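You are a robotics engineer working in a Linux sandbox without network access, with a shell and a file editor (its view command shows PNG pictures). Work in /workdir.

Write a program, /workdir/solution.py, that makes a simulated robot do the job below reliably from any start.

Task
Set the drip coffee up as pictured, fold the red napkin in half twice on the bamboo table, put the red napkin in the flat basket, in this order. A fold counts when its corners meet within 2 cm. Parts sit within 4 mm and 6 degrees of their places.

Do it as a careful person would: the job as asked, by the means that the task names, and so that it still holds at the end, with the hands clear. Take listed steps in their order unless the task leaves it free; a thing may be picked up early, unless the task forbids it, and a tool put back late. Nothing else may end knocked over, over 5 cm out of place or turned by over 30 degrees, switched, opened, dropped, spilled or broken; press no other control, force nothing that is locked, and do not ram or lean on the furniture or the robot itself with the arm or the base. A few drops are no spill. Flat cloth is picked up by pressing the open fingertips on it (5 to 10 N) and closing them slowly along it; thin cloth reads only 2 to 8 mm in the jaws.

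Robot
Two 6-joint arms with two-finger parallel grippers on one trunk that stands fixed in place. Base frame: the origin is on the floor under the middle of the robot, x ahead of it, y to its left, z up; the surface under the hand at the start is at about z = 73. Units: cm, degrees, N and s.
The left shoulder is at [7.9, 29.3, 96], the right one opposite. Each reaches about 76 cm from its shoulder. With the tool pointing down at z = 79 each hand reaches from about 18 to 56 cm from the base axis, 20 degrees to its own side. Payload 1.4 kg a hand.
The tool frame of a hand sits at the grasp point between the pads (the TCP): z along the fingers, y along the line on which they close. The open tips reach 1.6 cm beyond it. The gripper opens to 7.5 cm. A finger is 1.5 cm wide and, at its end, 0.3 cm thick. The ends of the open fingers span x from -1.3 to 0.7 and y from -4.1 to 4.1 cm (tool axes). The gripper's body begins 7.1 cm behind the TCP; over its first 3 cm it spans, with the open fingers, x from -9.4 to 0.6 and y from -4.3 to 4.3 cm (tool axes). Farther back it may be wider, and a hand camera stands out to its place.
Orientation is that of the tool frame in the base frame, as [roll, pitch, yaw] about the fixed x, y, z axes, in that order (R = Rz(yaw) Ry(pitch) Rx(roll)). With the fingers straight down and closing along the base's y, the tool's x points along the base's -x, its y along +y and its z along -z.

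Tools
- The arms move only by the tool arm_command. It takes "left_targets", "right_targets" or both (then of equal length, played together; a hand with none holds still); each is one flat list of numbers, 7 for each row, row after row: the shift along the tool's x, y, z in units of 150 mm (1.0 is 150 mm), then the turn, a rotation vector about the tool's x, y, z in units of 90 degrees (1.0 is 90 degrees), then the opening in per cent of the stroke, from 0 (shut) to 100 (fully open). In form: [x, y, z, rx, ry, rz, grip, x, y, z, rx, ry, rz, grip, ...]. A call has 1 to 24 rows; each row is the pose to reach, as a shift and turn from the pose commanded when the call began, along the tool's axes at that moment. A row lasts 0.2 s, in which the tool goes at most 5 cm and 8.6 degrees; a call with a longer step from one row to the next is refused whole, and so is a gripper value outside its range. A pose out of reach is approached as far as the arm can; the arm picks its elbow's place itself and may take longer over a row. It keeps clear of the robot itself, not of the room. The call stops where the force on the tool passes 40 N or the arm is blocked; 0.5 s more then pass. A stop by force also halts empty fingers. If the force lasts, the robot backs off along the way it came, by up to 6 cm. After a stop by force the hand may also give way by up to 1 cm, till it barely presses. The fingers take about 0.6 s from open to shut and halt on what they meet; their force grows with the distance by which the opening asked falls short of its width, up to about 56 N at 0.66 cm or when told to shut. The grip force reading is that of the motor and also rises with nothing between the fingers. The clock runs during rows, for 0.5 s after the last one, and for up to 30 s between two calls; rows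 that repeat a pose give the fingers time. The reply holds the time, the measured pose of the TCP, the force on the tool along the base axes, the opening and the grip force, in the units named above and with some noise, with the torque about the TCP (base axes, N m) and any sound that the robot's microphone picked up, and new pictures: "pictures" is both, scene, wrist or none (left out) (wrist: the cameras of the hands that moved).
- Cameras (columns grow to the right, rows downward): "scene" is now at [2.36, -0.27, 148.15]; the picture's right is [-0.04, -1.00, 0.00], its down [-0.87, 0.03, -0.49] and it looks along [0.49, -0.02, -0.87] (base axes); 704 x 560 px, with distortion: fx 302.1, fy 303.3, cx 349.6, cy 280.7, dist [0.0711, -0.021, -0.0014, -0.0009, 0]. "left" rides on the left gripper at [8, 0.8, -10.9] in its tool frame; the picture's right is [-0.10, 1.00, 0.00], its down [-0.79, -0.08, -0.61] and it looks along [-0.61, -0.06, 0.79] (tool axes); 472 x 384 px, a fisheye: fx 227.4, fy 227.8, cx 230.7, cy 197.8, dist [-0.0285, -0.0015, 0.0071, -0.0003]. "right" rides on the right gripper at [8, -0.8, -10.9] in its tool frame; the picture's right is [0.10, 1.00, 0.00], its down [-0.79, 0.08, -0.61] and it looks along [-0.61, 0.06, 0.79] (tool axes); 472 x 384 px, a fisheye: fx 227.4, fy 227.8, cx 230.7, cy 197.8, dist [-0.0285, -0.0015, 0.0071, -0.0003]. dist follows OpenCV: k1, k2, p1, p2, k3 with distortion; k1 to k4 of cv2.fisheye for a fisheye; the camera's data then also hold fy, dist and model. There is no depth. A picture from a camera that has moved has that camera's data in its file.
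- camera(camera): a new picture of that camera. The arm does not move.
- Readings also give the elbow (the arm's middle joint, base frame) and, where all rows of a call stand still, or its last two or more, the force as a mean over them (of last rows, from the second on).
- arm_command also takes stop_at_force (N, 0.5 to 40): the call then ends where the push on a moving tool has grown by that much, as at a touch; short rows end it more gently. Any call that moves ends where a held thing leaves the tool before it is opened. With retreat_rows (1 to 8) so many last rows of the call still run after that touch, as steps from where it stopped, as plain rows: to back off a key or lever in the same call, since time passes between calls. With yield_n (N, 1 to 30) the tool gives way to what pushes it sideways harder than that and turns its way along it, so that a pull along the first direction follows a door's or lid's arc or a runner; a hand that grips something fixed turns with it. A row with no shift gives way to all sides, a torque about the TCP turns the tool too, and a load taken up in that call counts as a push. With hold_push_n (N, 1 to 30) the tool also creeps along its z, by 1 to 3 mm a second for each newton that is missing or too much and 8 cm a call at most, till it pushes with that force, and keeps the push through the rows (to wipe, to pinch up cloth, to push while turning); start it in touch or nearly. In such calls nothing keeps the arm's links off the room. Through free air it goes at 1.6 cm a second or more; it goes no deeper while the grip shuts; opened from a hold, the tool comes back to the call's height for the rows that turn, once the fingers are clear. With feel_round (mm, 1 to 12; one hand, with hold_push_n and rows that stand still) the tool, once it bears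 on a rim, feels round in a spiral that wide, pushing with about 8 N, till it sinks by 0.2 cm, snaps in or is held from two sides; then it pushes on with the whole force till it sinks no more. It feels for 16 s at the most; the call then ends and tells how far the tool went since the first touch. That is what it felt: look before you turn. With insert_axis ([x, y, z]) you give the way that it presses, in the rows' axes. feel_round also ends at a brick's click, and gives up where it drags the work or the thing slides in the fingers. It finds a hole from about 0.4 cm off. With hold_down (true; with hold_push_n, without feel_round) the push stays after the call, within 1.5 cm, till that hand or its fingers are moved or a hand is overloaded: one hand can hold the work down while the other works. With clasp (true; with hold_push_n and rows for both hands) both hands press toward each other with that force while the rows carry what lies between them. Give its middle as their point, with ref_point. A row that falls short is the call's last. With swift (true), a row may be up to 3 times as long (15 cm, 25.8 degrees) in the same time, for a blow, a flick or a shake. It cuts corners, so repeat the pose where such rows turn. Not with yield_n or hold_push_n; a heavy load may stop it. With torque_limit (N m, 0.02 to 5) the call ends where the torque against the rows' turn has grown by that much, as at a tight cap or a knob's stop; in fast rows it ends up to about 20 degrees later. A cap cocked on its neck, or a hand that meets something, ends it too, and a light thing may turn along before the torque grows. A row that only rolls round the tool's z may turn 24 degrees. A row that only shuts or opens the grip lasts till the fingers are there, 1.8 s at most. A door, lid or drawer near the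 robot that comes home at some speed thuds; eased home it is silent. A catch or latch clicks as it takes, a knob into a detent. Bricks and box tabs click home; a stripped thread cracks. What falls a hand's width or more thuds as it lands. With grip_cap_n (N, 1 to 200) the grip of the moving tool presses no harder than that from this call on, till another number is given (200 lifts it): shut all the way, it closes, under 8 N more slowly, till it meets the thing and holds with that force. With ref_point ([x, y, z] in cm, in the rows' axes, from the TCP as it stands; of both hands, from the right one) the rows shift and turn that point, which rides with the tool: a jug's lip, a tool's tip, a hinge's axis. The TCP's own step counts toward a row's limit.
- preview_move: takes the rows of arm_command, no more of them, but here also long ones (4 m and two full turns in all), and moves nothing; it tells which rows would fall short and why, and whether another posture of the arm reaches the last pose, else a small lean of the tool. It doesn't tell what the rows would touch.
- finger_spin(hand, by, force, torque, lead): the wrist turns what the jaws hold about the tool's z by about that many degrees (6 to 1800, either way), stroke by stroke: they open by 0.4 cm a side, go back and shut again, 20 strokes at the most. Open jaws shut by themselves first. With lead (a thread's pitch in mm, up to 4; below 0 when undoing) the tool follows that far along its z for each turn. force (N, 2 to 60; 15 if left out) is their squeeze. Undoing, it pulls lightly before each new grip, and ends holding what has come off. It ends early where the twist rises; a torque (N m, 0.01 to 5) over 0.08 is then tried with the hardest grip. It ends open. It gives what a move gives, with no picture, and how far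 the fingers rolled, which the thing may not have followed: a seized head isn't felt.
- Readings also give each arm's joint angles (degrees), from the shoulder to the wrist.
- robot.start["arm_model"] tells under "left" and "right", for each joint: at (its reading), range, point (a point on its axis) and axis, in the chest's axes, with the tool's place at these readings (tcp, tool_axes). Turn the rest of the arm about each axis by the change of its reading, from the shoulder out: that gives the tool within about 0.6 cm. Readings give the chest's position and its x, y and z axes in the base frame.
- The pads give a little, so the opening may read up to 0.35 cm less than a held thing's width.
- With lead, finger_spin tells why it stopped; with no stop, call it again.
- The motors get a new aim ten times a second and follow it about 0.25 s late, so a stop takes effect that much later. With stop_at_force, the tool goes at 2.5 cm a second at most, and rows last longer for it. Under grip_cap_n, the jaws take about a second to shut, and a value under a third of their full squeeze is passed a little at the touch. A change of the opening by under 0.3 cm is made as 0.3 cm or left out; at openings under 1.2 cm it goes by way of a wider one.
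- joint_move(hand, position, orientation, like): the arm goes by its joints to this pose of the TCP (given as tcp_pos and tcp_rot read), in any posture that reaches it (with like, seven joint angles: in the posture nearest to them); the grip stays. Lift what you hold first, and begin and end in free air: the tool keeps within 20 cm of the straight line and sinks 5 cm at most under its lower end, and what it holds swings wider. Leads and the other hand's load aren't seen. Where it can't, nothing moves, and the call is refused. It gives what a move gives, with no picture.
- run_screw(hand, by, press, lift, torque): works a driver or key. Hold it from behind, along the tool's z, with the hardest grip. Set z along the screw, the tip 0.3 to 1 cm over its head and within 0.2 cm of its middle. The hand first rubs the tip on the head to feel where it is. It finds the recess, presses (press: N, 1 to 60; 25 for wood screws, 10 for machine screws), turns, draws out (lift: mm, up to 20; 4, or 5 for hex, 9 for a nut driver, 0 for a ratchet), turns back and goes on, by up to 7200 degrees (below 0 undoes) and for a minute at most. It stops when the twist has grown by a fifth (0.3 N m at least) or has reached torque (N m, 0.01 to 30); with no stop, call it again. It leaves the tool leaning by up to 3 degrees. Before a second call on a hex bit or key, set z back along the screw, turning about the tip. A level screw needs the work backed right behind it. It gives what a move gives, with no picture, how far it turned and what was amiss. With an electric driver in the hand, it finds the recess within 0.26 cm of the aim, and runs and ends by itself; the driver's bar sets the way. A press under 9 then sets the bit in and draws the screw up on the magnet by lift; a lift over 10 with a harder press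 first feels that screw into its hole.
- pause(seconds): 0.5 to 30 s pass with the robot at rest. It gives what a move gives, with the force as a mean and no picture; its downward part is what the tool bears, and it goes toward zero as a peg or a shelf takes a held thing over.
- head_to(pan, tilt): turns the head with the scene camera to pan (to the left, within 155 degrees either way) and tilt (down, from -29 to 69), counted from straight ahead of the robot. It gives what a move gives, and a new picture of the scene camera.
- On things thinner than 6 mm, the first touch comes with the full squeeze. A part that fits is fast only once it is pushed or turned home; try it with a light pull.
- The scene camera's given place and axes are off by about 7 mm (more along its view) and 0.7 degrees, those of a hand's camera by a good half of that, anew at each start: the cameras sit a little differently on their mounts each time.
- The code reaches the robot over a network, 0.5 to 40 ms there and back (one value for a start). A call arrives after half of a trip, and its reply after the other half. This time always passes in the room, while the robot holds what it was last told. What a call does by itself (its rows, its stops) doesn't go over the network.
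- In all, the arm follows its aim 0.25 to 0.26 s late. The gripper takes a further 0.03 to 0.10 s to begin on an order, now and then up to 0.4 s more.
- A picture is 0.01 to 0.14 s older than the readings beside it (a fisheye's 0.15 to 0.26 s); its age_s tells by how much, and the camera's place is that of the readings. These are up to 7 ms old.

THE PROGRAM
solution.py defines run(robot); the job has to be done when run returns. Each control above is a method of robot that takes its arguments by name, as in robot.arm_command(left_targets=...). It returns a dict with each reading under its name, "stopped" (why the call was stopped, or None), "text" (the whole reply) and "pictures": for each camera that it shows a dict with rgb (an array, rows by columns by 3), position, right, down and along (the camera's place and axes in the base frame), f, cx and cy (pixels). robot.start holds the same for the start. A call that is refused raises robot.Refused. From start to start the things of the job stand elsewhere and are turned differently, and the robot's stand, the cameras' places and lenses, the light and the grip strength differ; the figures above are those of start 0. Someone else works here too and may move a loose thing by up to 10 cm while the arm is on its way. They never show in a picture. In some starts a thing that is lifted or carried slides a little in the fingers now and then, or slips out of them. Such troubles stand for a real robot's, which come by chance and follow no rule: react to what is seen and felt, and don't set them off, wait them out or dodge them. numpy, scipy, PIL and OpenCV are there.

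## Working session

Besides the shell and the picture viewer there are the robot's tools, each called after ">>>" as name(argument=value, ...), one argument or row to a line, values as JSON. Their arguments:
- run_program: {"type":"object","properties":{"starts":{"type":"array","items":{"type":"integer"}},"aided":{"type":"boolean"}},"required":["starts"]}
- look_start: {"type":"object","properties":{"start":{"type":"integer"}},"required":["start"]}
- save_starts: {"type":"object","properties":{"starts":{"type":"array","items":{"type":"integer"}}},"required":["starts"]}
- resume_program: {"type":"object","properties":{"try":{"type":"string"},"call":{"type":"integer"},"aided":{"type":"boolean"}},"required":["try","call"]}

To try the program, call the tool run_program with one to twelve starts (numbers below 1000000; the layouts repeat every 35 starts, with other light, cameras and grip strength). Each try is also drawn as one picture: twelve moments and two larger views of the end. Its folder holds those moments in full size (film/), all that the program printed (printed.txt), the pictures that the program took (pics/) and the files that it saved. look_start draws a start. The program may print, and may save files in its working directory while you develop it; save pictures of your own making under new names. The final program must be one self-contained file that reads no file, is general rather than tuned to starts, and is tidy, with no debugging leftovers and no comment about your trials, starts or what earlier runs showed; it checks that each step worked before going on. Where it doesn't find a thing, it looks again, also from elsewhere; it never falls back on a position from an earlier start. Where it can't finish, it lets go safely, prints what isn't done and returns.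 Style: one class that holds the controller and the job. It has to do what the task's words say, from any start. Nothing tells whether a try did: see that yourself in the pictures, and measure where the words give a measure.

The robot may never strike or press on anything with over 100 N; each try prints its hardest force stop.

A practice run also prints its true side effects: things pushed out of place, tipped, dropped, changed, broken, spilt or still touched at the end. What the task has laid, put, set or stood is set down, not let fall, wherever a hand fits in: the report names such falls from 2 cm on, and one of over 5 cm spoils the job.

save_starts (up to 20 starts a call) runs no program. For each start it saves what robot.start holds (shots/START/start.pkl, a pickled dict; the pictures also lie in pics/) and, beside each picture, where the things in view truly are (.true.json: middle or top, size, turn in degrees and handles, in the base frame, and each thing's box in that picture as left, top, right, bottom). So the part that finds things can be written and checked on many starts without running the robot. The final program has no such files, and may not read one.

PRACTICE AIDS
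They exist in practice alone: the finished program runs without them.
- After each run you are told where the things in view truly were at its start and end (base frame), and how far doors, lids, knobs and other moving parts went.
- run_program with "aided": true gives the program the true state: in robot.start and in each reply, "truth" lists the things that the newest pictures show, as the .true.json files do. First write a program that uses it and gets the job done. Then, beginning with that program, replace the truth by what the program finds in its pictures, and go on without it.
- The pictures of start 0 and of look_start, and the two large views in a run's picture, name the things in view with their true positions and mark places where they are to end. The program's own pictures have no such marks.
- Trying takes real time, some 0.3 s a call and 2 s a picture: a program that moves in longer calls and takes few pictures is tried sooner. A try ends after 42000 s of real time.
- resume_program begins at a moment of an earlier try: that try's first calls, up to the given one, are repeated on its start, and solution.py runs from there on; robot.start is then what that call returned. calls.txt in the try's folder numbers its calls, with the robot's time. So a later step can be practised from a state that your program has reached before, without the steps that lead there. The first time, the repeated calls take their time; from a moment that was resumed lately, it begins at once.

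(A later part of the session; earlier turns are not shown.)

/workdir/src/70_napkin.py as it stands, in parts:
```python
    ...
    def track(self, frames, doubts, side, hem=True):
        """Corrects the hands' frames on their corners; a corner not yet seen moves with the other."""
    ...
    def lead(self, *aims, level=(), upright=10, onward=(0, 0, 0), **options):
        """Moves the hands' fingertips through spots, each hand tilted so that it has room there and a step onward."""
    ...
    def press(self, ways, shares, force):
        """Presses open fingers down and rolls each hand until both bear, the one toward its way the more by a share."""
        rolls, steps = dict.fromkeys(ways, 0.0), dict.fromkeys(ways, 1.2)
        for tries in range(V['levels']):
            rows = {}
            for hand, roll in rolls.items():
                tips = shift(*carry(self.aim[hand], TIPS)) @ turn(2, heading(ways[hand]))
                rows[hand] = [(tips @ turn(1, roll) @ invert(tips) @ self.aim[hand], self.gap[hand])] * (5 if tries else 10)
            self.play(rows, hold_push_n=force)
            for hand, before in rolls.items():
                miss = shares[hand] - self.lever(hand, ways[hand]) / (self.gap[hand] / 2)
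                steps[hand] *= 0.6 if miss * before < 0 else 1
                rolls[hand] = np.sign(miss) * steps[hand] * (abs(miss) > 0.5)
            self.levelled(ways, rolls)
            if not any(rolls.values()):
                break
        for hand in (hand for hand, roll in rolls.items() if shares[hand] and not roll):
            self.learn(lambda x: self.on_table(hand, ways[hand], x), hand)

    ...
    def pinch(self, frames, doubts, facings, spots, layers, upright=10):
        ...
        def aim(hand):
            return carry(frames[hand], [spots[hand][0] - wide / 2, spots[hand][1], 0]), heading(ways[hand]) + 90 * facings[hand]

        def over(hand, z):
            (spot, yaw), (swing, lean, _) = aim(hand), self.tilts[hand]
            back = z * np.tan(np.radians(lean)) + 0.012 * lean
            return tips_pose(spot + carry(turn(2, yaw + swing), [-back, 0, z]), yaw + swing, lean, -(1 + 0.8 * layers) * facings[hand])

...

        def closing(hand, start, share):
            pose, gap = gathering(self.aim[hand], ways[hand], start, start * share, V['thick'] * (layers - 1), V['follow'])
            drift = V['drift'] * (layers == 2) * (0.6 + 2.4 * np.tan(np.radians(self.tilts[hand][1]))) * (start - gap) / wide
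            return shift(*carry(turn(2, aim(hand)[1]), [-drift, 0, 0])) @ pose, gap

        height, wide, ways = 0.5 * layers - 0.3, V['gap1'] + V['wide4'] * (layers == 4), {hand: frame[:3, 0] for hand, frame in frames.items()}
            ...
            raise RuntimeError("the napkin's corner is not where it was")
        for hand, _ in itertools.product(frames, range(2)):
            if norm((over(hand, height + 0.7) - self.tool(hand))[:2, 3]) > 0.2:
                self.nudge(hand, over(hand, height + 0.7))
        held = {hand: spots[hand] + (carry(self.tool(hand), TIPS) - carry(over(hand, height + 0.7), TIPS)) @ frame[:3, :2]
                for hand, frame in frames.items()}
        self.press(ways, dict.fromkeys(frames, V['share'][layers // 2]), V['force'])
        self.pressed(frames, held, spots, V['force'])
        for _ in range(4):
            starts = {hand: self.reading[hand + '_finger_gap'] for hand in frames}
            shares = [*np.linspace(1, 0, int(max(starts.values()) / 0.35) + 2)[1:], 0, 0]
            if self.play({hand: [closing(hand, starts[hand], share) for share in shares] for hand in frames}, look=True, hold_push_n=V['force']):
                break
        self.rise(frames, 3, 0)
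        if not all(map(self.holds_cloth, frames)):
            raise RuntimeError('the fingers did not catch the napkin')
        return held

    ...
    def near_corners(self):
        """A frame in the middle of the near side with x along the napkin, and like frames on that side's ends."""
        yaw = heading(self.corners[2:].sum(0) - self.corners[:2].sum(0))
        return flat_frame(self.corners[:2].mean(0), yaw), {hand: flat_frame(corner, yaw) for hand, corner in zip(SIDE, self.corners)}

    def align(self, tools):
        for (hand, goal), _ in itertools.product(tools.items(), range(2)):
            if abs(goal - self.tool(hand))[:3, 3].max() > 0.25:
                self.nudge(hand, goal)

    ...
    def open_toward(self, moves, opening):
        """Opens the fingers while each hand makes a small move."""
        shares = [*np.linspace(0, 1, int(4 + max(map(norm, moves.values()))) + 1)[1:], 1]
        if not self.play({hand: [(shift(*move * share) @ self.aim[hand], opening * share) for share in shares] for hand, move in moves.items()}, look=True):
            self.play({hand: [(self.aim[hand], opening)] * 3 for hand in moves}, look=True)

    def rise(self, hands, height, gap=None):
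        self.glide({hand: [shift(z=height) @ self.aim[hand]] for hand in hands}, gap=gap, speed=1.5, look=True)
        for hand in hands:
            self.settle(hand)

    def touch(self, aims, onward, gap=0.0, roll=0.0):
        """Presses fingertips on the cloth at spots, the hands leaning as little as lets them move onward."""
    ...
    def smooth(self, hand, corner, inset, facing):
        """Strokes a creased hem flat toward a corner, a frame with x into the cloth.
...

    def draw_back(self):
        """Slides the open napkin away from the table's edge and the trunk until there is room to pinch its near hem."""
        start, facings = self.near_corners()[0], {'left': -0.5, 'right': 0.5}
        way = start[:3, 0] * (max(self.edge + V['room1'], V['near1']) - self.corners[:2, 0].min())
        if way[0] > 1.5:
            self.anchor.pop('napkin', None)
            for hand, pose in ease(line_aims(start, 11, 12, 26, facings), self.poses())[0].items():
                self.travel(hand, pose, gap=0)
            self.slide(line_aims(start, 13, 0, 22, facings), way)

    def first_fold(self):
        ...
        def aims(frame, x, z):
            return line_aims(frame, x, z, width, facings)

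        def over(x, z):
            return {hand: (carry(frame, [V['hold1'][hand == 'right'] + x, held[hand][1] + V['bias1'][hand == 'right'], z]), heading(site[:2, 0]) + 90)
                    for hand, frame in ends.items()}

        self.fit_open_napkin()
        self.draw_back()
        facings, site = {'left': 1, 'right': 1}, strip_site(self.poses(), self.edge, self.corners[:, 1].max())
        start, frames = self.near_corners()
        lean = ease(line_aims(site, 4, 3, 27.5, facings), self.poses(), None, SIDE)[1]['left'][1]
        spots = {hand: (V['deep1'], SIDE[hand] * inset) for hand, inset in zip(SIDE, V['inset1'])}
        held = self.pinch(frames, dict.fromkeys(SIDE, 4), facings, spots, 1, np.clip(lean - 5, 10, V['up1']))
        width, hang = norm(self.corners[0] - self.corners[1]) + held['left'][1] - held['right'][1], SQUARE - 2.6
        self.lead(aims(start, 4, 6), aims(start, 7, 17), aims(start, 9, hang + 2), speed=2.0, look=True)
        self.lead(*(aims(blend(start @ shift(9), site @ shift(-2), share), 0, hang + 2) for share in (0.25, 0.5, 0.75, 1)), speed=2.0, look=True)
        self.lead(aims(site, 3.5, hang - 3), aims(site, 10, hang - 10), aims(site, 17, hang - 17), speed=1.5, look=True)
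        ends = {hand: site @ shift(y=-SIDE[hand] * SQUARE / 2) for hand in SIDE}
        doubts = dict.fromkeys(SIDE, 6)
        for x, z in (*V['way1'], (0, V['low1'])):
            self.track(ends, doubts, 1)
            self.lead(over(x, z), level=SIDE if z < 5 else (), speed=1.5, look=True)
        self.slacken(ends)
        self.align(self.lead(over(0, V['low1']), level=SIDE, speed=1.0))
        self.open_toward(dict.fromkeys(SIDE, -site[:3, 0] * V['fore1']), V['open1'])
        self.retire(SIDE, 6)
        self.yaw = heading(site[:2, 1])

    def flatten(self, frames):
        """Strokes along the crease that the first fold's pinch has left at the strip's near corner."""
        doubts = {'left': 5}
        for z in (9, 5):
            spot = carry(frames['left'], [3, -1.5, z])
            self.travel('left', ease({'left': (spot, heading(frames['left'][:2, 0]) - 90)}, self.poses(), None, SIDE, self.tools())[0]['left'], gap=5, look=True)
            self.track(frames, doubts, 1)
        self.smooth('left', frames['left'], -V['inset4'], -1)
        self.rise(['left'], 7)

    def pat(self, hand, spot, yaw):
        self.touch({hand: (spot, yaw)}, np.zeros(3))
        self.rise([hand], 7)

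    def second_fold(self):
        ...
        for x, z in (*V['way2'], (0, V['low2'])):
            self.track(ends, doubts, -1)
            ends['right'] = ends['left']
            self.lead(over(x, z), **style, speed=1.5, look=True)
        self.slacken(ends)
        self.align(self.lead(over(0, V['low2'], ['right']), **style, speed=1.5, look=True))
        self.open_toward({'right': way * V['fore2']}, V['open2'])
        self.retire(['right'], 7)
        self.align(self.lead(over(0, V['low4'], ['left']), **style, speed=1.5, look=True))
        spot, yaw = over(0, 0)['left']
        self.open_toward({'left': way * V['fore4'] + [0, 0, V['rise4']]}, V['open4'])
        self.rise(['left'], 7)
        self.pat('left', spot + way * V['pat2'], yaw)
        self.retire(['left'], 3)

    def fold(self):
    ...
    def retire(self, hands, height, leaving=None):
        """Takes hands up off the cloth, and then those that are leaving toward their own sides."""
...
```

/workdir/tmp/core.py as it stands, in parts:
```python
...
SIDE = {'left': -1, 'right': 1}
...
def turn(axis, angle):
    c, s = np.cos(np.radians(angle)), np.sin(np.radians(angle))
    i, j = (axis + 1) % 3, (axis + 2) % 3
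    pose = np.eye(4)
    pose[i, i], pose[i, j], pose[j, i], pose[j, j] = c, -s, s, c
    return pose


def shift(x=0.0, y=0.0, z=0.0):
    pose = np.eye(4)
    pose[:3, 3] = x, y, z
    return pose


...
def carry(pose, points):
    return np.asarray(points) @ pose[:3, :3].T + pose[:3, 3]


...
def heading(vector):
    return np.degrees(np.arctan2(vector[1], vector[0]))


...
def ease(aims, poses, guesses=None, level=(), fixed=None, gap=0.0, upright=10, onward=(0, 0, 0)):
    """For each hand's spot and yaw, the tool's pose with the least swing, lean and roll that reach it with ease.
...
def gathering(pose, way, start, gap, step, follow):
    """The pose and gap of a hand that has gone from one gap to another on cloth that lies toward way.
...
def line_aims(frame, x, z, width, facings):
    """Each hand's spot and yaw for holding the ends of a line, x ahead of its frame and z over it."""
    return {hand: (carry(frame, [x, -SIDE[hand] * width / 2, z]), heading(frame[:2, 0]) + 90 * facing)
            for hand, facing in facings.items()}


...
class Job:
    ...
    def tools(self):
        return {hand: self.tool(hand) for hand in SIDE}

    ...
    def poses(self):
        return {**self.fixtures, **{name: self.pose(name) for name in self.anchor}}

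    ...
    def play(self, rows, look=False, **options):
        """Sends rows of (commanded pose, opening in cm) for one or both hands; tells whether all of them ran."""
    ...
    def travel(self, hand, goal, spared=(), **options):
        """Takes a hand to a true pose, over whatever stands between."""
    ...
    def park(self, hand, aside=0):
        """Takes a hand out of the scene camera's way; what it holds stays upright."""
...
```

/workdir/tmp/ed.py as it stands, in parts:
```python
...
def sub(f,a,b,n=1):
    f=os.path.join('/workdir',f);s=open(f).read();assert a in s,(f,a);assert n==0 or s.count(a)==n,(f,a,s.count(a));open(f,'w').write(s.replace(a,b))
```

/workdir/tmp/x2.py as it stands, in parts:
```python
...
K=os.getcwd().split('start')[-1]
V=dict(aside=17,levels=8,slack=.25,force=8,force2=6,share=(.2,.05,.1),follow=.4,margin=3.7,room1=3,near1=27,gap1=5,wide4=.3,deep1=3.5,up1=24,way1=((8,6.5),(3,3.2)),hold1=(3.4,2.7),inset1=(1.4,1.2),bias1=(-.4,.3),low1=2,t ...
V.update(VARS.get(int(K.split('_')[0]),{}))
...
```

```bash
cd /workdir && cp -r src tmp/src_v19 && cat tmp/ed.py && cat > tmp/e46.py <<'EOF'
from ed import sub
f='../src/70_napkin.py'
sub(f,"""                steps[hand] *= 0.6 if miss * before < 0 else 1
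                rolls[hand] = np.sign(miss) * steps[hand] * (abs(miss) > 0.5)
""","""                steps[hand] = max(steps[hand] * (0.6 if miss * before < 0 else 1), 0.3)
                rolls[hand] = np.sign(miss) * steps[hand] * (miss < -0.5 or miss > 0.5 and steps[hand] > 0.3)
""")
sub(f,"""        for _ in range(4):
            starts = {hand: self.reading[hand + '_finger_gap'] for hand in frames}
            shares = [*np.linspace(1, 0, int(max(starts.values()) / 0.35) + 2)[1:], 0, 0]
            if self.play({hand: [closing(hand, starts[hand], share) for share in shares] for hand in frames}, look=True, hold_push_n=V['force']):
                break
""","""        work(0)
        for _ in range(V['again']):
            if layers < 4 and max(self.reading[hand + '_finger_gap'] for hand in frames) > 0.45:
                work(V['reopen'])
                work(0)
""")
sub(f,"""        def closing(hand, start, share):
            pose, gap = gathering(self.aim[hand], ways[hand], start, start * share, V['thick'] * (layers - 1), V['follow'])
            drift = V['drift'] * (layers == 2) * (0.6 + 2.4 * np.tan(np.radians(self.tilts[hand][1]))) * (start - gap) / wide
            return shift(*carry(turn(2, aim(hand)[1]), [-drift, 0, 0])) @ pose, gap
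""","""        def closing(hand, start, gap):
            pose, gap = gathering(self.aim[hand], ways[hand], start, gap, V['thick'][layers // 2], V['follow'])
            drift = V['drift'] * (layers == 2) * (0.6 + 2.4 * np.tan(np.radians(self.tilts[hand][1]))) * (start - gap) / wide
            return shift(*carry(turn(2, aim(hand)[1]), [-drift, 0, 0])) @ pose, gap

        def work(goal):
            for _ in range(4):
                starts = {hand: self.reading[hand + '_finger_gap'] for hand in frames}
                shares = [*np.linspace(0, 1, int(max(abs(start - goal) for start in starts.values()) / 0.35) + 2)[1:], 1, 1]
                rows = {hand: [closing(hand, start, goal * share + start * (1 - share)) for share in shares] for hand, start in starts.items()}
                if self.play(rows, look=True, hold_push_n=V['force']):
                    return
""")
sub(f,"""    def draw_back(self):
        \"\"\"Slides the open napkin away from the table's edge and the trunk until there is room to pinch its near hem.\"\"\"
        start, facings = self.near_corners()[0], {'left': -0.5, 'right': 0.5}
""","""    def draw_back(self, facings, width):
        \"\"\"Slides the napkin away from the table's edge and the trunk until there is room to pinch its near hem.\"\"\"
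        start = self.near_corners()[0]
""")
sub(f,"line_aims(start, 11, 12, 26, facings)","line_aims(start, 11, 12, width + 4, facings)")
sub(f,"line_aims(start, 13, 0, 22, facings)","line_aims(start, 13, 0, width, facings)")
sub(f,"        self.draw_back()\n","        self.draw_back({'left': -0.5, 'right': 0.5}, 22)\n")
sub(f,"""        self.yaw = heading(site[:2, 1])

    def flatten(self, frames):
        \"\"\"Strokes along the crease that the first fold's pinch has left at the strip's near corner.\"\"\"
        doubts = {'left': 5}
        for z in (9, 5):
            spot = carry(frames['left'], [3, -1.5, z])
            self.travel('left', ease({'left': (spot, heading(frames['left'][:2, 0]) - 90)}, self.poses(), None, SIDE, self.tools())[0]['left'], gap=5, look=True)
            self.track(frames, doubts, 1)
        self.smooth('left', frames['left'], -V['inset4'], -1)
        self.rise(['left'], 7)

    def pat(self, hand, spot, yaw):
        self.touch({hand: (spot, yaw)}, np.zeros(3))
        self.rise([hand], 7)
""","""        self.yaw = heading(site[:2, 1])
        self.flatten({'left': ends['right'] @ turn(2, 90)})

    def flatten(self, frames):
        \"\"\"Strokes along the crease that the first fold's pinch has left at the strip's near corner.\"\"\"
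        doubts = {'left': 4}
        for z in (9, 5):
            spot = carry(frames['left'], [3, -1.5, z])
            self.travel('left', ease({'left': (spot, heading(frames['left'][:2, 0]) - 90)}, self.poses(), None, SIDE, self.tools())[0]['left'], gap=5, look=True)
            self.track(frames, doubts, 1)
        self.smooth('left', frames['left'], -V['inset4'], -1)
        self.rise(['left'], 7)
""")
sub(f,"""        start, frames = self.near_corners()
        self.flatten(frames)
""","""        self.draw_back({'left': -0.5}, 0)
        start, frames = self.near_corners()
""")
sub(f,"""        self.align(self.lead(over(0, V['low4'], ['left']), **style, speed=1.5, look=True))
        spot, yaw = over(0, 0)['left']
        self.open_toward({'left': way * V['fore4'] + [0, 0, V['rise4']]}, V['open4'])
        self.rise(['left'], 7)
        self.pat('left', spot + way * V['pat2'], yaw)
        self.retire(['left'], 3)
""","""        self.align(self.lead(over(0, V['low4'], ['left']), **{**style, 'upright': V['up4']}, speed=1.5, look=True))
        self.open_toward({'left': way * V['fore4'] + [0, 0, V['rise4']]}, V['open4'])
        self.rise(['left'], 6)
        self.smooth('left', ends['left'], V['inset4'], 1)
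        self.retire(['left'], 7)
""")
EOF
cd tmp && python3 e46.py && grep -n "smooth\|retire\|rise(" src_v16/70_napkin.py src_v17/70_napkin.py | head -50; ls -d src_v*; sed -n '/def second_fold/,/def fold/p' src_v17/70_napkin.py
```

```text
import os
def sub(f,a,b,n=1):
    f=os.path.join('/workdir',f);s=open(f).read();assert a in s,(f,a);assert n==0 or s.count(a)==n,(f,a,s.count(a));open(f,'w').write(s.replace(a,b))
src_v12
src_v13
src_v14
src_v15
src_v16
src_v17
src_v18
src_v19
    def second_fold(self):
        """Lifts the strip's near end over to its far end, and smooths the pinched hem down."""
        def over(x, z, hands=SIDE):
            return {hand: (carry(ends[hand], [held[hand][0] - x, V['wide2'] * (hand == 'right') - held[hand][1] - V['out2'], z]),
                           heading(start[:2, 0]) + 90 * facings[hand]) for hand in hands}

        facings, held = {'left': -1, 'right': 1}, {}
        start, frames = self.near_corners()
        for hand in list(SIDE)[::V['order']]:
            held |= self.pinch({hand: frames[hand]}, {hand: 5}, facings, {hand: (V['deep2'], SIDE[hand] * V['inset2'][hand == 'right'])}, 2, V['up2'])
            if len(held) == 1:
                self.go(hand, tips_pose([*carry(self.tool(hand), TIPS)[:2], TABLE + V['wait2']], heading(start[:2, 0]) + 90 * facings[hand], V['lean2']), speed=2.0)
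        back = max(self.corners[2:, 0].mean() - max(V['far'], self.edge + 18), 0)
        ends = dict.fromkeys(SIDE, flat_frame(self.corners[3] - back * start[:3, 0], heading(start[:2, 0]) + 180))
        self.lead(over(-21.5, 6), speed=1.5, look=True)
        self.lead(over(-17.5, 10), over(-11, 11), speed=1.5, look=True)
        doubts, style = {'left': 7}, dict(level=['left'], upright=V['up3'], onward=start[:3, 0] * V['fore2'])
        for x, z in (*V['way2'], (V['over2'], V['low2'])):
            self.track(ends, doubts, -1)
            ends['right'] = ends['left']
            self.lead(over(x, z), **style, speed=1.5, look=True)
        self.slacken(ends)
        for hand in ('right', 'left'):
            self.align(self.lead(over(V['over2'], V['low2'], [hand]), **style, speed=1.5, look=True))
            self.open_toward({hand: style['onward']}, V['open2'])
            self.retire([hand], 7, {hand} - {'left'})
        self.smooth('left', ends['left'], V['inset4'])
        self.retire(['left'], 8)

    def take_corners(self, hand):
        """Pinches across the folded napkin's open corner. Returns a frame under the fingers, with x away from the cloth."""
        side, frame = SIDE[hand], flat_frame(self.corners[3], self.yaw + 45 + 135 * SIDE[hand])
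        self.pinch({hand: frame}, {hand: 5}, {hand: -side}, {hand: (V['deep3'], side * V['deep3'])}, 4, across=[hand])
        return flat_frame(carry(self.tool(hand), TIPS), self.yaw + 45)

    def fold(self):Traceback (most recent call last):
  File "/workdir/tmp/e46.py", line 3, in <module>
    sub(f,"""                steps[hand] *= 0.6 if miss * before < 0 else 1
    ~~~^^^^^^^^^^^^^^^^^^^^^^^^^^^^^^^^^^^^^^^^^^^^^^^^^^^^^^^^^^^^^^^^^^^^
                    rolls[hand] = np.sign(miss) * steps[hand] * (abs(miss) > 0.5)
                    ^^^^^^^^^^^^^^^^^^^^^^^^^^^^^^^^^^^^^^^^^^^^^^^^^^^^^^^^^^^^^
    ""","""                steps[hand] = max(steps[hand] * (0.6 if miss * before < 0 else 1), 0.3)
    ^^^^^^^^^^^^^^^^^^^^^^^^^^^^^^^^^^^^^^^^^^^^^^^^^^^^^^^^^^^^^^^^^^^^^^^^^^^^^^^^^^^^^^^^^^^^^^
                    rolls[hand] = np.sign(miss) * steps[hand] * (miss < -0.5 or miss > 0.5 and steps[hand] > 0.3)
                    ^^^^^^^^^^^^^^^^^^^^^^^^^^^^^^^^^^^^^^^^^^^^^^^^^^^^^^^^^^^^^^^^^^^^^^^^^^^^^^^^^^^^^^^^^^^^^
    """)
    ^^^^
  File "/workdir/tmp/ed.py", line 3, in sub
    f=os.path.join('/workdir',f);s=open(f).read();assert a in s,(f,a);assert n==0 or s.count(a)==n,(f,a,s.count(a));open(f,'w').write(s.replace(a,b))
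                                   ~~~~^^^
FileNotFoundError: [Errno 2] No such file or directory: '/workdir/../src/70_napkin.py'
```

```bash
cd /workdir/tmp && for r in 041 042; do echo == $r; python3 seq.py $r F1 pre F2 | sed 's/{.*}//' | cut -c1-125; done
```

```text
== 041
805  ['Done.']
   F1  #32 a  9 0-3  0.1,-1.6, 0.0 | 1-2  0.6,-3.1, 0.1
   pre #60 a  9 c0  0.1,-0.6, 0.0 | c1  0.8,-1.9, 2.2 | c2 -1.0, 0.5, 1.6 MAX 3.0 xy 3.0
   F2  #63 a  8 c0  0.1,-0.5, 0.0 | c1  1.4,-1.6, 0.8 | c2 -0.3, 0.9, 0.0 MAX 3.2 xy 3.0
   F2  #74 a 10 c0 -0.4,-0.0, 0.0 | c1  0.1,-0.7, 0.6 | c2 -0.3, 0.7, 0.4 MAX 1.4 xy 1.4
   F2  #85 a 14 c0 -0.2,-0.0, 0.1 | c1  0.3, 0.7, 0.1 | c2 -1.4, 2.7, 0.0 MAX 3.0 xy 3.0
806  ['the arm did not get to where it was sent', 'the arm did not get to where it was sent', 'the arm did not get to where i
   F1  #40 a  8 0-3  0.1,-1.0, 0.2 | 1-2  0.9,-1.0, 0.1
   pre #68 a 17 c0  0.1,-0.1, 0.0 | c1 -0.5, 0.4, 0.0 | c2 -1.7, 0.9, 0.9 MAX 2.2 xy 2.1
   F2  #71 a 17 c0  0.1,-0.1, 0.0 | c1 -0.3, 0.5, 0.1 | c2 -1.3, 1.0, 0.1 MAX 1.7 xy 1.7
   F2  #85 a 11 c0  0.0, 0.1, 0.0 | c1 -0.4, 0.3, 0.2 | c2 -2.0, 1.8, 0.0 MAX 2.7 xy 2.7
807  ['                                              ^']
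   F1  #40 a  8 0-3 -0.1,-0.6, 0.3 | 1-2  0.6,-2.3, 0.1
   pre #68 a 19 c0  0.1, 0.1, 0.1 | c1  1.4,-0.0, 0.2 | c2 -1.5, 0.1, 1.9 MAX 3.4 xy 2.9
   F2  #71 a 17 c0  0.1, 0.1, 0.1 | c1  1.4, 0.1, 0.3 | c2  0.7, 0.2, 1.0 MAX 1.4 xy 1.4
   F2  #85 a 16 c0  0.1, 0.1, 0.1 | c1  1.0,-0.2, 0.3 | c2 -0.4, 0.3, 1.3 MAX 1.8 xy 1.5
808  ['Done.']
   F1  #34 a  8 0-3  0.3,-1.6, 0.2 | 1-2  0.9,-3.5, 0.1
   pre #62 a 10 c0  0.3,-0.6, 0.0 | c1 -1.9,-2.0, 3.0 | c2 -11.4,-3.3, 0.8 MAX 12.1 xy 12.1
   F2  #65 a 10 c0  0.3,-0.4, 0.0 | c1 -0.7,-1.2, 1.8 | c2 -11.6,-3.2, 0.7 MAX 12.2 xy 12.2
   F2  #76 a 14 c0  0.1,-0.1, 0.5 | c1 -1.4,-0.1, 1.7 | c2 -12.1,-2.4, 0.4 MAX 12.4 xy 12.4
   F2  #87 a 17 c0  0.1,-0.0, 0.4 | c1 -1.7, 0.5, 1.6 | c2 -12.5,-2.7, 0.7 MAX 12.9 xy 12.9
811  ['the fingers did not catch the napkin', '                                              ^']
   F1  #34 a 10 0-3  0.8,-1.4, 0.4 | 1-2  1.6,-2.6, 0.1
   pre #62 a 23 c0 -0.1, 0.6, 0.0 | c1 -3.1, 1.4, 0.2 | c2 -9.0,-0.2, 0.4 MAX 9.0 xy 9.0
   F2  #65 a 23 c0 -0.1, 0.7, 0.0 | c1 -3.1, 1.4, 0.2 | c2 -9.1,-0.1, 0.7 MAX 9.1 xy 9.1
   F2  #79 a 12 c0  0.1, 0.8, 0.0 | c1 -2.9, 2.1, 0.4 | c2 -9.1, 0.9, 1.1 MAX 9.2 xy 9.2
812  ['                                              ^']
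   F1  #40 a  2 0-3 -0.2,-0.6, 0.1 | 1-2  0.8,-0.5, 0.1
   pre #68 a  7 c0 -0.0, 0.7, 0.0 | c1 -0.2,-0.2, 0.3 | c2 -1.3,-0.8, 0.6 MAX 2.1 xy 2.0
   F2  #71 a  6 c0 -0.0, 0.8, 0.0 | c1 -0.2,-0.1, 0.4 | c2  0.4,-1.6, 0.2 MAX 2.4 xy 2.4
   F2  #85 a  7 c0 -0.0, 0.7, 0.0 | c1 -0.1,-0.2, 0.2 | c2 -1.2,-0.5, 0.5 MAX 1.7 xy 1.6
814  ['                                              ^']
   F1  #40 a  9 0-3 -0.8,-1.0, 0.3 | 1-2  0.4,-2.7, 0.1
   pre #68 a 14 c0 -0.4,-0.0, 0.6 | c1 -0.7,-1.6, 2.6 | c2 -4.6, 0.7, 1.2 MAX 4.8 xy 4.6
   F2  #71 a 11 c0 -0.4, 0.1, 0.4 | c1  0.1,-1.6, 0.7 | c2 -1.5, 0.9, 0.4 MAX 3.0 xy 3.0
   F2  #82 a  8 c0 -0.6,-0.2, 1.3 | c1 -0.6,-0.6, 1.1 | c2 -1.2, 0.8, 0.9 MAX 1.7 xy 1.5
821  ['Done.']
   F1  #34 a 11 0-3 -0.5,-0.2, 0.4 | 1-2  1.0,-2.9, 0.1
   pre #62 a  6 c0 -0.6, 0.7, 0.0 | c1 -1.3,-1.5, 2.2 | c2 -2.4, 0.6, 0.6 MAX 3.1 xy 2.4
   F2  #65 a  5 c0 -0.6, 1.0, 0.0 | c1 -0.3,-2.1, 1.4 | c2 -2.3, 0.7, 0.0 MAX 3.7 xy 3.5
   F2  #79 a -2 c0 -0.5, 1.3, 0.0 | c1 -0.7,-0.5, 1.9 | c2 -3.4, 1.5, 0.0 MAX 3.9 xy 3.8
   F2  #90 a-10 c0 -0.2,-1.2, 0.2 | c1 -1.3,-1.3, 2.3 | c2 -1.1, 0.0, 0.5 MAX 3.0 xy 1.9
826  ['                                              ^']
   F1  #34 a  8 0-3  0.3,-1.4, 0.5 | 1-2  0.8,-0.7, 0.1
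   pre #62 a 12 c0  0.5,-0.5, 0.0 | c1 -0.4, 0.9, 0.5 | c2 -3.4, 1.6, 0.9 MAX 4.6 xy 4.5
   F2  #65 a 13 c0  0.4,-0.3, 0.0 | c1 -0.1, 0.8, 0.6 | c2 -3.2, 1.9, 0.2 MAX 4.2 xy 4.2
   F2  #79 a 14 c0  0.5,-0.2, 0.0 | c1 -0.6, 1.2, 0.6 | c2 -3.4, 2.2, 0.2 MAX 4.5 xy 4.5
831  ['                                              ^']
   F1  #40 a  8 0-3  0.2,-2.0, 0.0 | 1-2  1.4,-1.6, 0.1
   pre #68 a 14 c0  0.7,-0.8, 0.0 | c1 -1.4, 0.3, 0.0 | c2 -1.7, 1.5, 0.2 MAX 3.4 xy 3.4
   F2  #71 a 13 c0  0.8,-0.7, 0.0 | c1 -1.5, 0.5, 0.0 | c2  0.2, 1.3, 0.0 MAX 2.6 xy 2.6
   F2  #82 a  9 c0  0.6,-0.5, 0.4 | c1 -1.4,-0.1,-0.4 | c2  0.0, 0.2, 0.0 MAX 2.2 xy 2.1
834  ['                                              ^']
   F1  #40 a 11 0-3 -0.4,-0.7, 0.2 | 1-2  0.9, 0.1, 0.2
   pre #68 a 18 c0  0.2, 0.3, 0.0 | c1  3.8, 0.5, 0.2 | c2 -4.1,-0.5, 2.3 MAX 8.2 xy 7.9
   F2  #71 a 11 c0  0.3, 0.3, 0.0 | c1  4.1, 1.1, 0.2 | c2  1.7,-1.5, 0.5 MAX 4.2 xy 4.2
   F2  #85 a -1 c0  0.2, 0.5, 0.0 | c1  3.2, 1.8, 0.3 | c2  1.7, 0.4, 0.3 MAX 3.6 xy 3.6
838  ['                                              ^']
   F1  #34 a  9 0-3 -0.2,-0.6, 0.7 | 1-2  0.6,-0.6, 0.3
   pre #62 a 16 c0 -1.5, 2.0, 0.0 | c1 -2.4, 1.7, 1.5 | c2 -16.4,-3.7, 1.6 MAX 16.9 xy 16.8
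   F2  #65 a 18 c0 -1.6, 2.2, 0.0 | c1 -2.3, 2.1, 0.8 | c2 -16.5,-3.4, 1.6 MAX 17.0 xy 16.9
   F2  #79 a 12 c0 -1.6, 2.1, 0.0 | c1 -2.2, 2.1, 1.0 | c2 -14.6,-3.4, 0.6 MAX 15.0 xy 15.0
== 042
840  ['the lid has been moved', 'Done.']
   F1  #154 a  9 0-3  0.2,-1.2, 0.0 | 1-2  1.0,-1.8, 0.4
   pre #182 a 19 c0  0.4,-0.1, 0.0 | c1 -0.2,-0.8, 0.3 | c2 -1.8,-0.2, 0.9 MAX 2.3 xy 2.2
   F2  #185 a 19 c0  0.4,-0.0, 0.0 | c1 -0.1,-0.6, 0.2 | c2 -1.6, 0.0, 0.3 MAX 2.0 xy 2.0
843  ['Done.']
   F1  #103 a  9 0-3 -1.0, 0.1, 0.4 | 1-2  0.2,-0.8, 0.7
   pre #131 a 13 c0 -0.8, 1.4, 0.0 | c1 -0.8, 0.5, 0.7 | c2 -2.1, 0.5, 0.8 MAX 2.3 xy 2.2
   F2  #134 a 13 c0 -0.8, 1.3, 0.0 | c1 -0.8, 0.5, 0.2 | c2 -2.1, 0.9, 0.3 MAX 2.4 xy 2.3
846  ['the pot is not between the fingers', 'the pot is not between the fingers', 'the pot is not between the fingers', 'the 
   F1  #141 a  9 0-3 -0.2,-1.7, 0.3 | 1-2  1.5,-0.7, 0.1
   F2  #154 a  9 0-3 -0.1,-1.7, 0.3 | 1-2  1.3, 0.1, 0.9
   pre #182 a  4 c0  0.1,-1.3, 0.1 | c1 -2.0, 0.9, 0.0 | c2 -3.2, 0.2, 2.3 MAX 4.3 xy 3.6
   F2  #185 a  3 c0  0.0,-1.2, 0.0 | c1 -2.0, 1.0, 0.0 | c2 -1.8, 1.1, 1.3 MAX 3.2 xy 3.0
849  ['Done.']
   F1  #118 a 10 0-3 -1.2,-0.1, 0.3 | 1-2  0.4,-2.0, 0.4
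   pre #146 a 17 c0 -0.9, 0.4, 0.1 | c1  0.1,-1.6, 0.5 | c2 -4.0, 0.4, 1.6 MAX 4.7 xy 4.6
   F2  #149 a 15 c0 -1.1, 0.6, 0.1 | c1  0.1,-1.4, 0.4 | c2 -1.6, 0.4, 1.2 MAX 2.7 xy 2.6
852  ['the napkin does not lie in the basket', 'Not done: putting the napkin in the basket']
   F1  #119 a  9 0-3  0.1,-2.0, 0.0 | 1-2  2.6,-0.5, 0.1
   pre #147 a 14 c0  0.4,-1.1, 0.1 | c1 -2.4,-2.5, 1.1 | c2 -1.7,-1.9, 1.8 MAX 3.6 xy 3.4
   F2  #150 a 12 c0  0.5,-0.2, 0.0 | c1 -2.2,-2.4, 0.5 | c2 -0.3,-2.9, 0.4 MAX 3.5 xy 3.5
853  ['Done.']
   F1  #114 a 11 0-3  0.2,-0.6, 0.3 | 1-2  0.9,-1.6, 0.7
   pre #142 a 15 c0  0.5,-0.0, 0.0 | c1  0.0,-0.6, 0.7 | c2 -0.4,-0.5, 1.0 MAX 1.5 xy 1.1
   F2  #145 a 15 c0  0.4, 0.2, 0.0 | c1  0.1,-0.5, 0.2 | c2 -0.4,-0.2, 0.3 MAX 0.9 xy 0.8
854  ['Done.']
   F1  #111 a  9 0-3 -0.3,-1.0, 0.1 | 1-2  0.9,-0.9, 0.9
   pre #139 a 16 c0 -0.4, 0.4, 0.0 | c1 -0.9, 0.4, 0.3 | c2 -2.6, 1.0, 1.0 MAX 3.0 xy 2.8
   F2  #142 a 16 c0 -0.4, 0.4, 0.0 | c1 -0.9, 0.4, 0.3 | c2 -2.5, 1.0, 0.4 MAX 2.7 xy 2.7
858  ['the tumbler has been moved', 'Done.']
   F1  #117 a 10 0-3  0.2,-1.2, 0.4 | 1-2  1.0,-1.9, 0.2
   pre #145 a 18 c0  0.3,-0.3, 0.0 | c1 -2.2,-0.4, 1.4 | c2 -13.3,-8.9, 1.6 MAX 16.2 xy 16.1
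   F2  #148 a 18 c0  0.3, 0.1, 0.0 | c1 -1.1, 0.2, 1.1 | c2 -13.3,-9.0, 1.6 MAX 16.4 xy 16.3
861  ['Done.']
   F1  #107 a 10 0-3 -0.2,-1.3, 0.2 | 1-2  3.0, 0.6, 0.0
   pre #135 a 17 c0 -0.1,-0.2, 0.1 | c1 -0.6, 0.7, 0.1 | c2 -1.1,-0.5, 1.2 MAX 1.7 xy 1.3
   F2  #138 a 18 c0  0.0,-0.2, 0.0 | c1 -0.7, 1.1, 0.2 | c2 -0.6,-0.1, 0.3 MAX 1.5 xy 1.5
864  ['the server is not between the fingers', 'the server is not between the fingers', 'the server is not between the finger
   F1  #193 a  7 0-3 -0.1,-1.1, 0.4 | 1-2  0.9,-2.1, 0.1
   pre #221 a  8 c0  0.1,-0.0, 0.0 | c1 -1.3,-1.1, 0.8 | c2 -1.9,-1.9, 0.7 MAX 2.8 xy 2.7
   F2  #224 a  7 c0  0.1, 0.1, 0.0 | c1 -1.2,-0.9, 0.5 | c2 -1.4,-1.3, 0.5 MAX 2.1 xy 2.1
869  ['the phin has been moved', 'Done.']
   F1  #134 a  7 0-3  0.9,-1.4, 0.4 | 1-2  1.7,-0.2, 0.3
   pre #162 a 10 c0  1.0, 0.3, 0.1 | c1  2.1,-1.5, 2.0 | c2 -1.0,-1.5, 3.1 MAX 4.0 xy 3.0
   F2  #165 a  8 c0  0.9, 0.4, 0.0 | c1  2.6,-0.2, 0.9 | c2  1.8,-1.7, 1.3 MAX 2.8 xy 2.6
874  ['Done.']
   F1  #116 a  9 0-3  0.4,-1.5, 0.0 | 1-2  1.8, 0.1, 0.2
   pre #144 a 10 c0  0.9,-0.1, 0.0 | c1  1.0,-0.1, 0.1 | c2 -0.2,-1.3, 2.8 MAX 3.3 xy 1.7
   F2  #147 a  9 c0  0.9, 0.1, 0.0 | c1  0.9, 0.2, 0.1 | c2  1.7,-1.5, 0.5 MAX 2.3 xy 2.2
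```

```bash
cd /workdir/tmp && sed -i "s#f='../src/70_napkin.py'#f='src/70_napkin.py'#" e46.py && python3 e46.py && sed -i "s/thick=.15/thick=(0,.3,.45),again=2,reopen=2.6,up4=6/; s/bias1=(-.4,.3)/bias1=(-.2,.9)/; s/share=(.2,.05,.1)/share=(.2,-.1,.1)/" x2.py && cat > vars.py <<'EOF'

A=dict(stow=0)
VARS={k:A for k in range(980,1015)}
EOF
cd .. && ./build.sh dbg vars x2 && cd tmp && cat mock.py | head -80
```

```text
# kinematic dry run of the napkin steps on layouts: worst joint leeway, hand-hand room, clearance
import sys,traceback
from plan2 import *
import core,re
src=open('/workdir/tmp/x2.py').read();V=eval(re.search(r'^V=(.*)$',src,re.M)[1]);core.V=V
def rpy(T):
    R=T[:3,:3];return [np.degrees(np.arctan2(R[2,1],R[2,2])),np.degrees(-np.arcsin(R[2,0])),np.degrees(np.arctan2(R[1,0],R[0,0]))]
class Fake:
    Refused=KeyError
    def __init__(s,P):
        s.P=P;s.T={h:tool_pose([22,-41*SIDE[h],100],-20*SIDE[h]) for h in SIDE};s.g={h:7.5 for h in SIDE};s.t=0;s.w={};s.start=s.rep();s.n=0
    def rep(s):
        r={'stopped':None,'text':'','clock':s.t,'pictures':{h:dict(position=[0,0,0],right=[1,0,0],down=[0,1,0],along=[0,0,1]) for h in (*SIDE,'scene')}}
        for h in SIDE: r.update({h+'_tcp_pos':s.T[h][:3,3],h+'_tcp_rot':rpy(s.T[h]),h+'_finger_gap':max(s.g[h],.2),h+'_joint angles':[0]*7,h+'_force':[0,0,0],h+'_moment':[0,0,0]})
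        return r
    def arm_command(s,left_targets=None,right_targets=None,**o):
        R={h:np.reshape(t,(-1,7)) for h,t in (('left',left_targets),('right',right_targets)) if t};T0=dict(s.T);s.n+=1
        w='>'.join(f.name for f in traceback.extract_stack() if f.name in Job.__dict__ and f.name not in('play','glide','go'))
        for i in range(len(next(iter(R.values())))):
            s.t+=.2
            for h,r in R.items():
                T=T0[h]@twist(r[i,:6]*np.repeat([15,90],3));d=untwist(invert(s.T[h])@T)
                if 'hold_push_n' not in o: assert norm(d[:3])<5 and norm(d[3:])<8.6,(w,d)
                if 'hold_push_n' in o: T=T@shift(z=max(carry(T,TIPS)[2]-73.1,0)/-T[2,2])
                s.T[h]=T;s.g[h]=r[i,6]*.075
                if V.get('vv') and h=='right' and 'second_fold>re' in w: print(w,carry(T,TIPS),np.array(rpy(T)),'%.1f %.1f'%(clearance([T],s.g[h],s.P,('table','basket')),room_between(s.T)),min(s.P,key=lambda n:clearance([T],s.g[h],{n:s.P[n]})))
                m=s.w.setdefault(w.split('>')[0],{})
                for k,v in ((h[0]+'lee',leeway(h,T)),(h[0]+'clr',clearance([T],s.g[h],s.P,('table','basket'))),('room',room_between(s.T))):
                    if v<m.get(k,(99,))[0]: m[k]=(v,w.split('>',1)[-1])
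        return s.rep()
    def joint_move(s,**k): return s.rep()
    def head_to(s,**k): return s.rep()
class M(Job):
    def P(s,*a): pass
    def observe(s,*a): return set(FOUND)
    def spot_corner(s,h,f,*a): return np.zeros(3)
    spot_edges=spot_corner
    def lever(s,*a): return 0
    def find_napkin(s):
        s.survey();s.k=getattr(s,'k',-1)+1
        if s.k in(1,2) :
            F=s.last[0];B=carry(F,[7,15,0])[0]-max(V['far'],s.edge+18)
            C=carry(F,[[0,15,0],[0,-15,0],[15,-15,0],[15,15,0]] if s.k==1 else [[0,15-B,0],[0,-B,0],[15,-B,0],[15,15-B,0]])
            s.corners=cloth_corners(C,s.yaw)[0]
        s.cloth=s.corners
        return np.array([15,15])
    def swivel(s,a,b):
        Job.swivel(s,a,b);s.corners=carry(b@invert(a),s.corners);s.yaw=heading(b[:2,0]);s.note_+=' sw%s'%b[:2,3]
    def share_in_basket(s): s.find_napkin();s.q_=getattr(s,'q_',-1)+1;return s.q_
    def draw_back(s): Job.draw_back(s);s.last=strip_site(s.poses(),s.edge,s.corners[:,1].max()),0
    def fit_open_napkin(s): s.put('napkin',flat_frame(s.corners.mean(0),0),[0]*6)
    def say(s,t,hands): s.note_=getattr(s,'note_','')+' '+t+str([s.tilts[h].round() for h in hands]).replace(' ','').replace('.','')
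    def pressed(s,f,*a): s.say('p',f);s.at=carry(s.tool(list(f)[0]),TIPS)
    def touch(s,aims,*a): Job.touch(s,aims,*a);s.say('t',aims)
    def open_toward(s,hands,*a):
        s.say('',hands);Job.open_toward(s,hands,*a)
        if s.k>=2: s.corners=s.corners+(carry(s.tool(list(hands)[0]),TIPS)-s.at)*[1,1,0]
def dry(k,steps=None,v=False):
    P,C,edge=world(k);f=Fake(P);j=M(f);j.x[:]=0;j.missed=set();j.corners=C;j.edge=edge
    for n in FOUND: j.put(n,P[n],[0]*6)
    j.fixtures['card']=P['card'];out=''
    for st in steps or ('first_fold','second_fold','stow')[:2+V['stow']]:
        try: j.find_napkin();getattr(j,st)()
        except Exception: traceback.print_exc();break
        st=st;out+=' | '+st[:5]+' '+' '.join('%s %.1f %s'%(k,*x) for k,x in f.w.get(st,{}).items() if x[0]<(2 if 'lee' in k else .3))
        if v and st[0]=='f': out+=' at %s th%.0f'%(j.last[0][:2,3],heading(j.last[0][:2,1]))
    print(k,'t%.0f n%d'%(f.t,f.n),out,j.note_.replace('array','').replace('(','').replace(')',''),flush=True)
if __name__=='__main__':
    for a in sys.argv[1:]:
        if '=' in a: exec('V[%r]=%s'%tuple(a.split('=',1)))
        elif a.endswith('.py'): exec(open(a).read())
        else: dry(int(a),v=True)
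```

```bash
cd /workdir/tmp && sed -i "s/def draw_back(s): Job.draw_back(s);s.last=strip_site(s.poses(),s.edge,s.corners\[:,1\].max()),0/def draw_back(s,f,w):\n        Job.draw_back(s,f,w)\n        if w: s.last=strip_site(s.poses(),s.edge,s.corners[:,1].max()),0/" mock.py && (time python3 mock.py stow=0 16 9 7 > m1.txt &  python3 mock.py stow=0 21 1 12 > m2.txt; wait); cat m1.txt m2.txt
```

```text
16 t131 n65  | first  at [53. 13.] th10 | secon   p[[0,21,0],[0,21,0]] [[-20,39,0],[9,33,0]] t[[0,4,0]] p[[0,6,0]] p[[0,13,0]] [[0,34,-2]] [[-0,6,0]] t[[0,4,0]]
9 t130 n65  | first  at [53. 13.] th10 | secon   p[[0,21,0],[0,21,0]] [[-20,39,-0],[9,33,0]] t[[-0,4,0]] p[[0,6,0]] p[[0,13,0]] [[0,34,-2]] [[-0,6,0]] t[[0,4,0]]
7 t147 n71  | first room -1.1 flatten>rise at [41. 10.] th10 | secon   t[[2,7,0],[-2,7,0]] p[[-0,11,0],[-0,11,0]] [[-18,17,0],[7,3,0]] t[[0,4,0]] p[[0,6,0]] p[[0,13,0]] [[-20,40,-6]] [[-0,6,0]] t[[0,4,0]]
21 t135 n65  | first room -0.4 flatten>rise at [48. 15.] th10 | secon   p[[-0,20,0],[-0,20,0]] [[-8,27,0],[7,22,0]] t[[0,4,0]] p[[0,6,0]] p[[0,13,0]] [[0,34,0]] [[-0,6,0]] t[[0,4,0]]
1 t135 n65  | first llee 1.0 pinch>travel room -0.4 flatten>rise at [48. 15.] th10 | secon   p[[0,21,0],[-5,25,0]] [[-8,27,-0],[6,22,0]] t[[0,4,0]] p[[0,6,0]] p[[0,13,0]] [[0,34,0]] [[-0,6,0]] t[[0,4,0]]
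12 t134 n65  | first room -0.4 flatten>rise at [48. 15.] th10 | secon   p[[0,20,0],[0,20,0]] [[-8,27,0],[7,22,0]] t[[0,4,0]] p[[0,6,0]] p[[0,13,0]] [[0,34,0]] [[-0,6,0]] t[[0,4,0]]
real	0m35.287s
user	0m34.668s
sys	0m0.081s
```

```bash
cd /workdir/tmp && python3 - <<'EOF'
from ed import sub
sub('src/70_napkin.py',"""        self.retire(SIDE, 6)
""","""        self.retire(SIDE, 6, ['right'])
        self.park('right')
""")
EOF
cd .. && ./build.sh dbg vars x2 && cd tmp && (python3 mock.py stow=0 16 7 5 > m1.txt &  python3 mock.py stow=0 21 1 23 > m2.txt; wait); cat m1.txt m2.txt
```

```text
16 t130 n65  | first  at [53. 13.] th10 | secon   p[[0,21,0],[0,21,0]] [[-20,39,0],[9,33,0]] t[[0,4,0]] p[[0,6,0]] p[[0,13,0]] [[0,34,-2]] [[-0,6,0]] t[[0,4,0]]
7 t145 n71  | first  at [41. 10.] th10 | secon   t[[2,7,0],[-2,7,0]] p[[-0,11,0],[-0,11,0]] [[-18,17,0],[7,3,0]] t[[0,4,0]] p[[0,6,0]] p[[0,13,0]] [[-20,40,-5]] [[-0,6,0]] t[[0,4,0]]
5 t130 n65  | first  at [53. 13.] th10 | secon   p[[0,21,0],[0,21,0]] [[-20,39,0],[9,33,0]] t[[0,4,0]] p[[0,6,0]] p[[0,13,0]] [[0,34,-2]] [[-0,6,0]] t[[0,4,0]]
21 t132 n65  | first  at [48. 15.] th10 | secon   p[[-0,20,0],[-0,20,0]] [[-8,27,0],[7,22,0]] t[[0,4,0]] p[[0,6,0]] p[[0,13,0]] [[0,34,0]] [[-0,6,0]] t[[0,4,0]]
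1 t132 n65  | first llee 1.0 pinch>travel at [48. 15.] th10 | secon   p[[0,21,0],[-5,25,0]] [[-8,27,-0],[6,22,0]] t[[0,4,0]] p[[0,6,0]] p[[0,13,0]] [[0,34,0]] [[-0,6,0]] t[[0,4,0]]
23 t132 n66  | first llee 1.0 pinch>travel at [48. 15.] th10 | secon   p[[-3,20,0],[0,27,0]] [[-8,27,0],[7,22,0]] t[[0,4,0]] p[[0,6,0]] p[[0,13,0]] [[0,34,0]] [[-0,6,0]] t[[0,4,0]]
```

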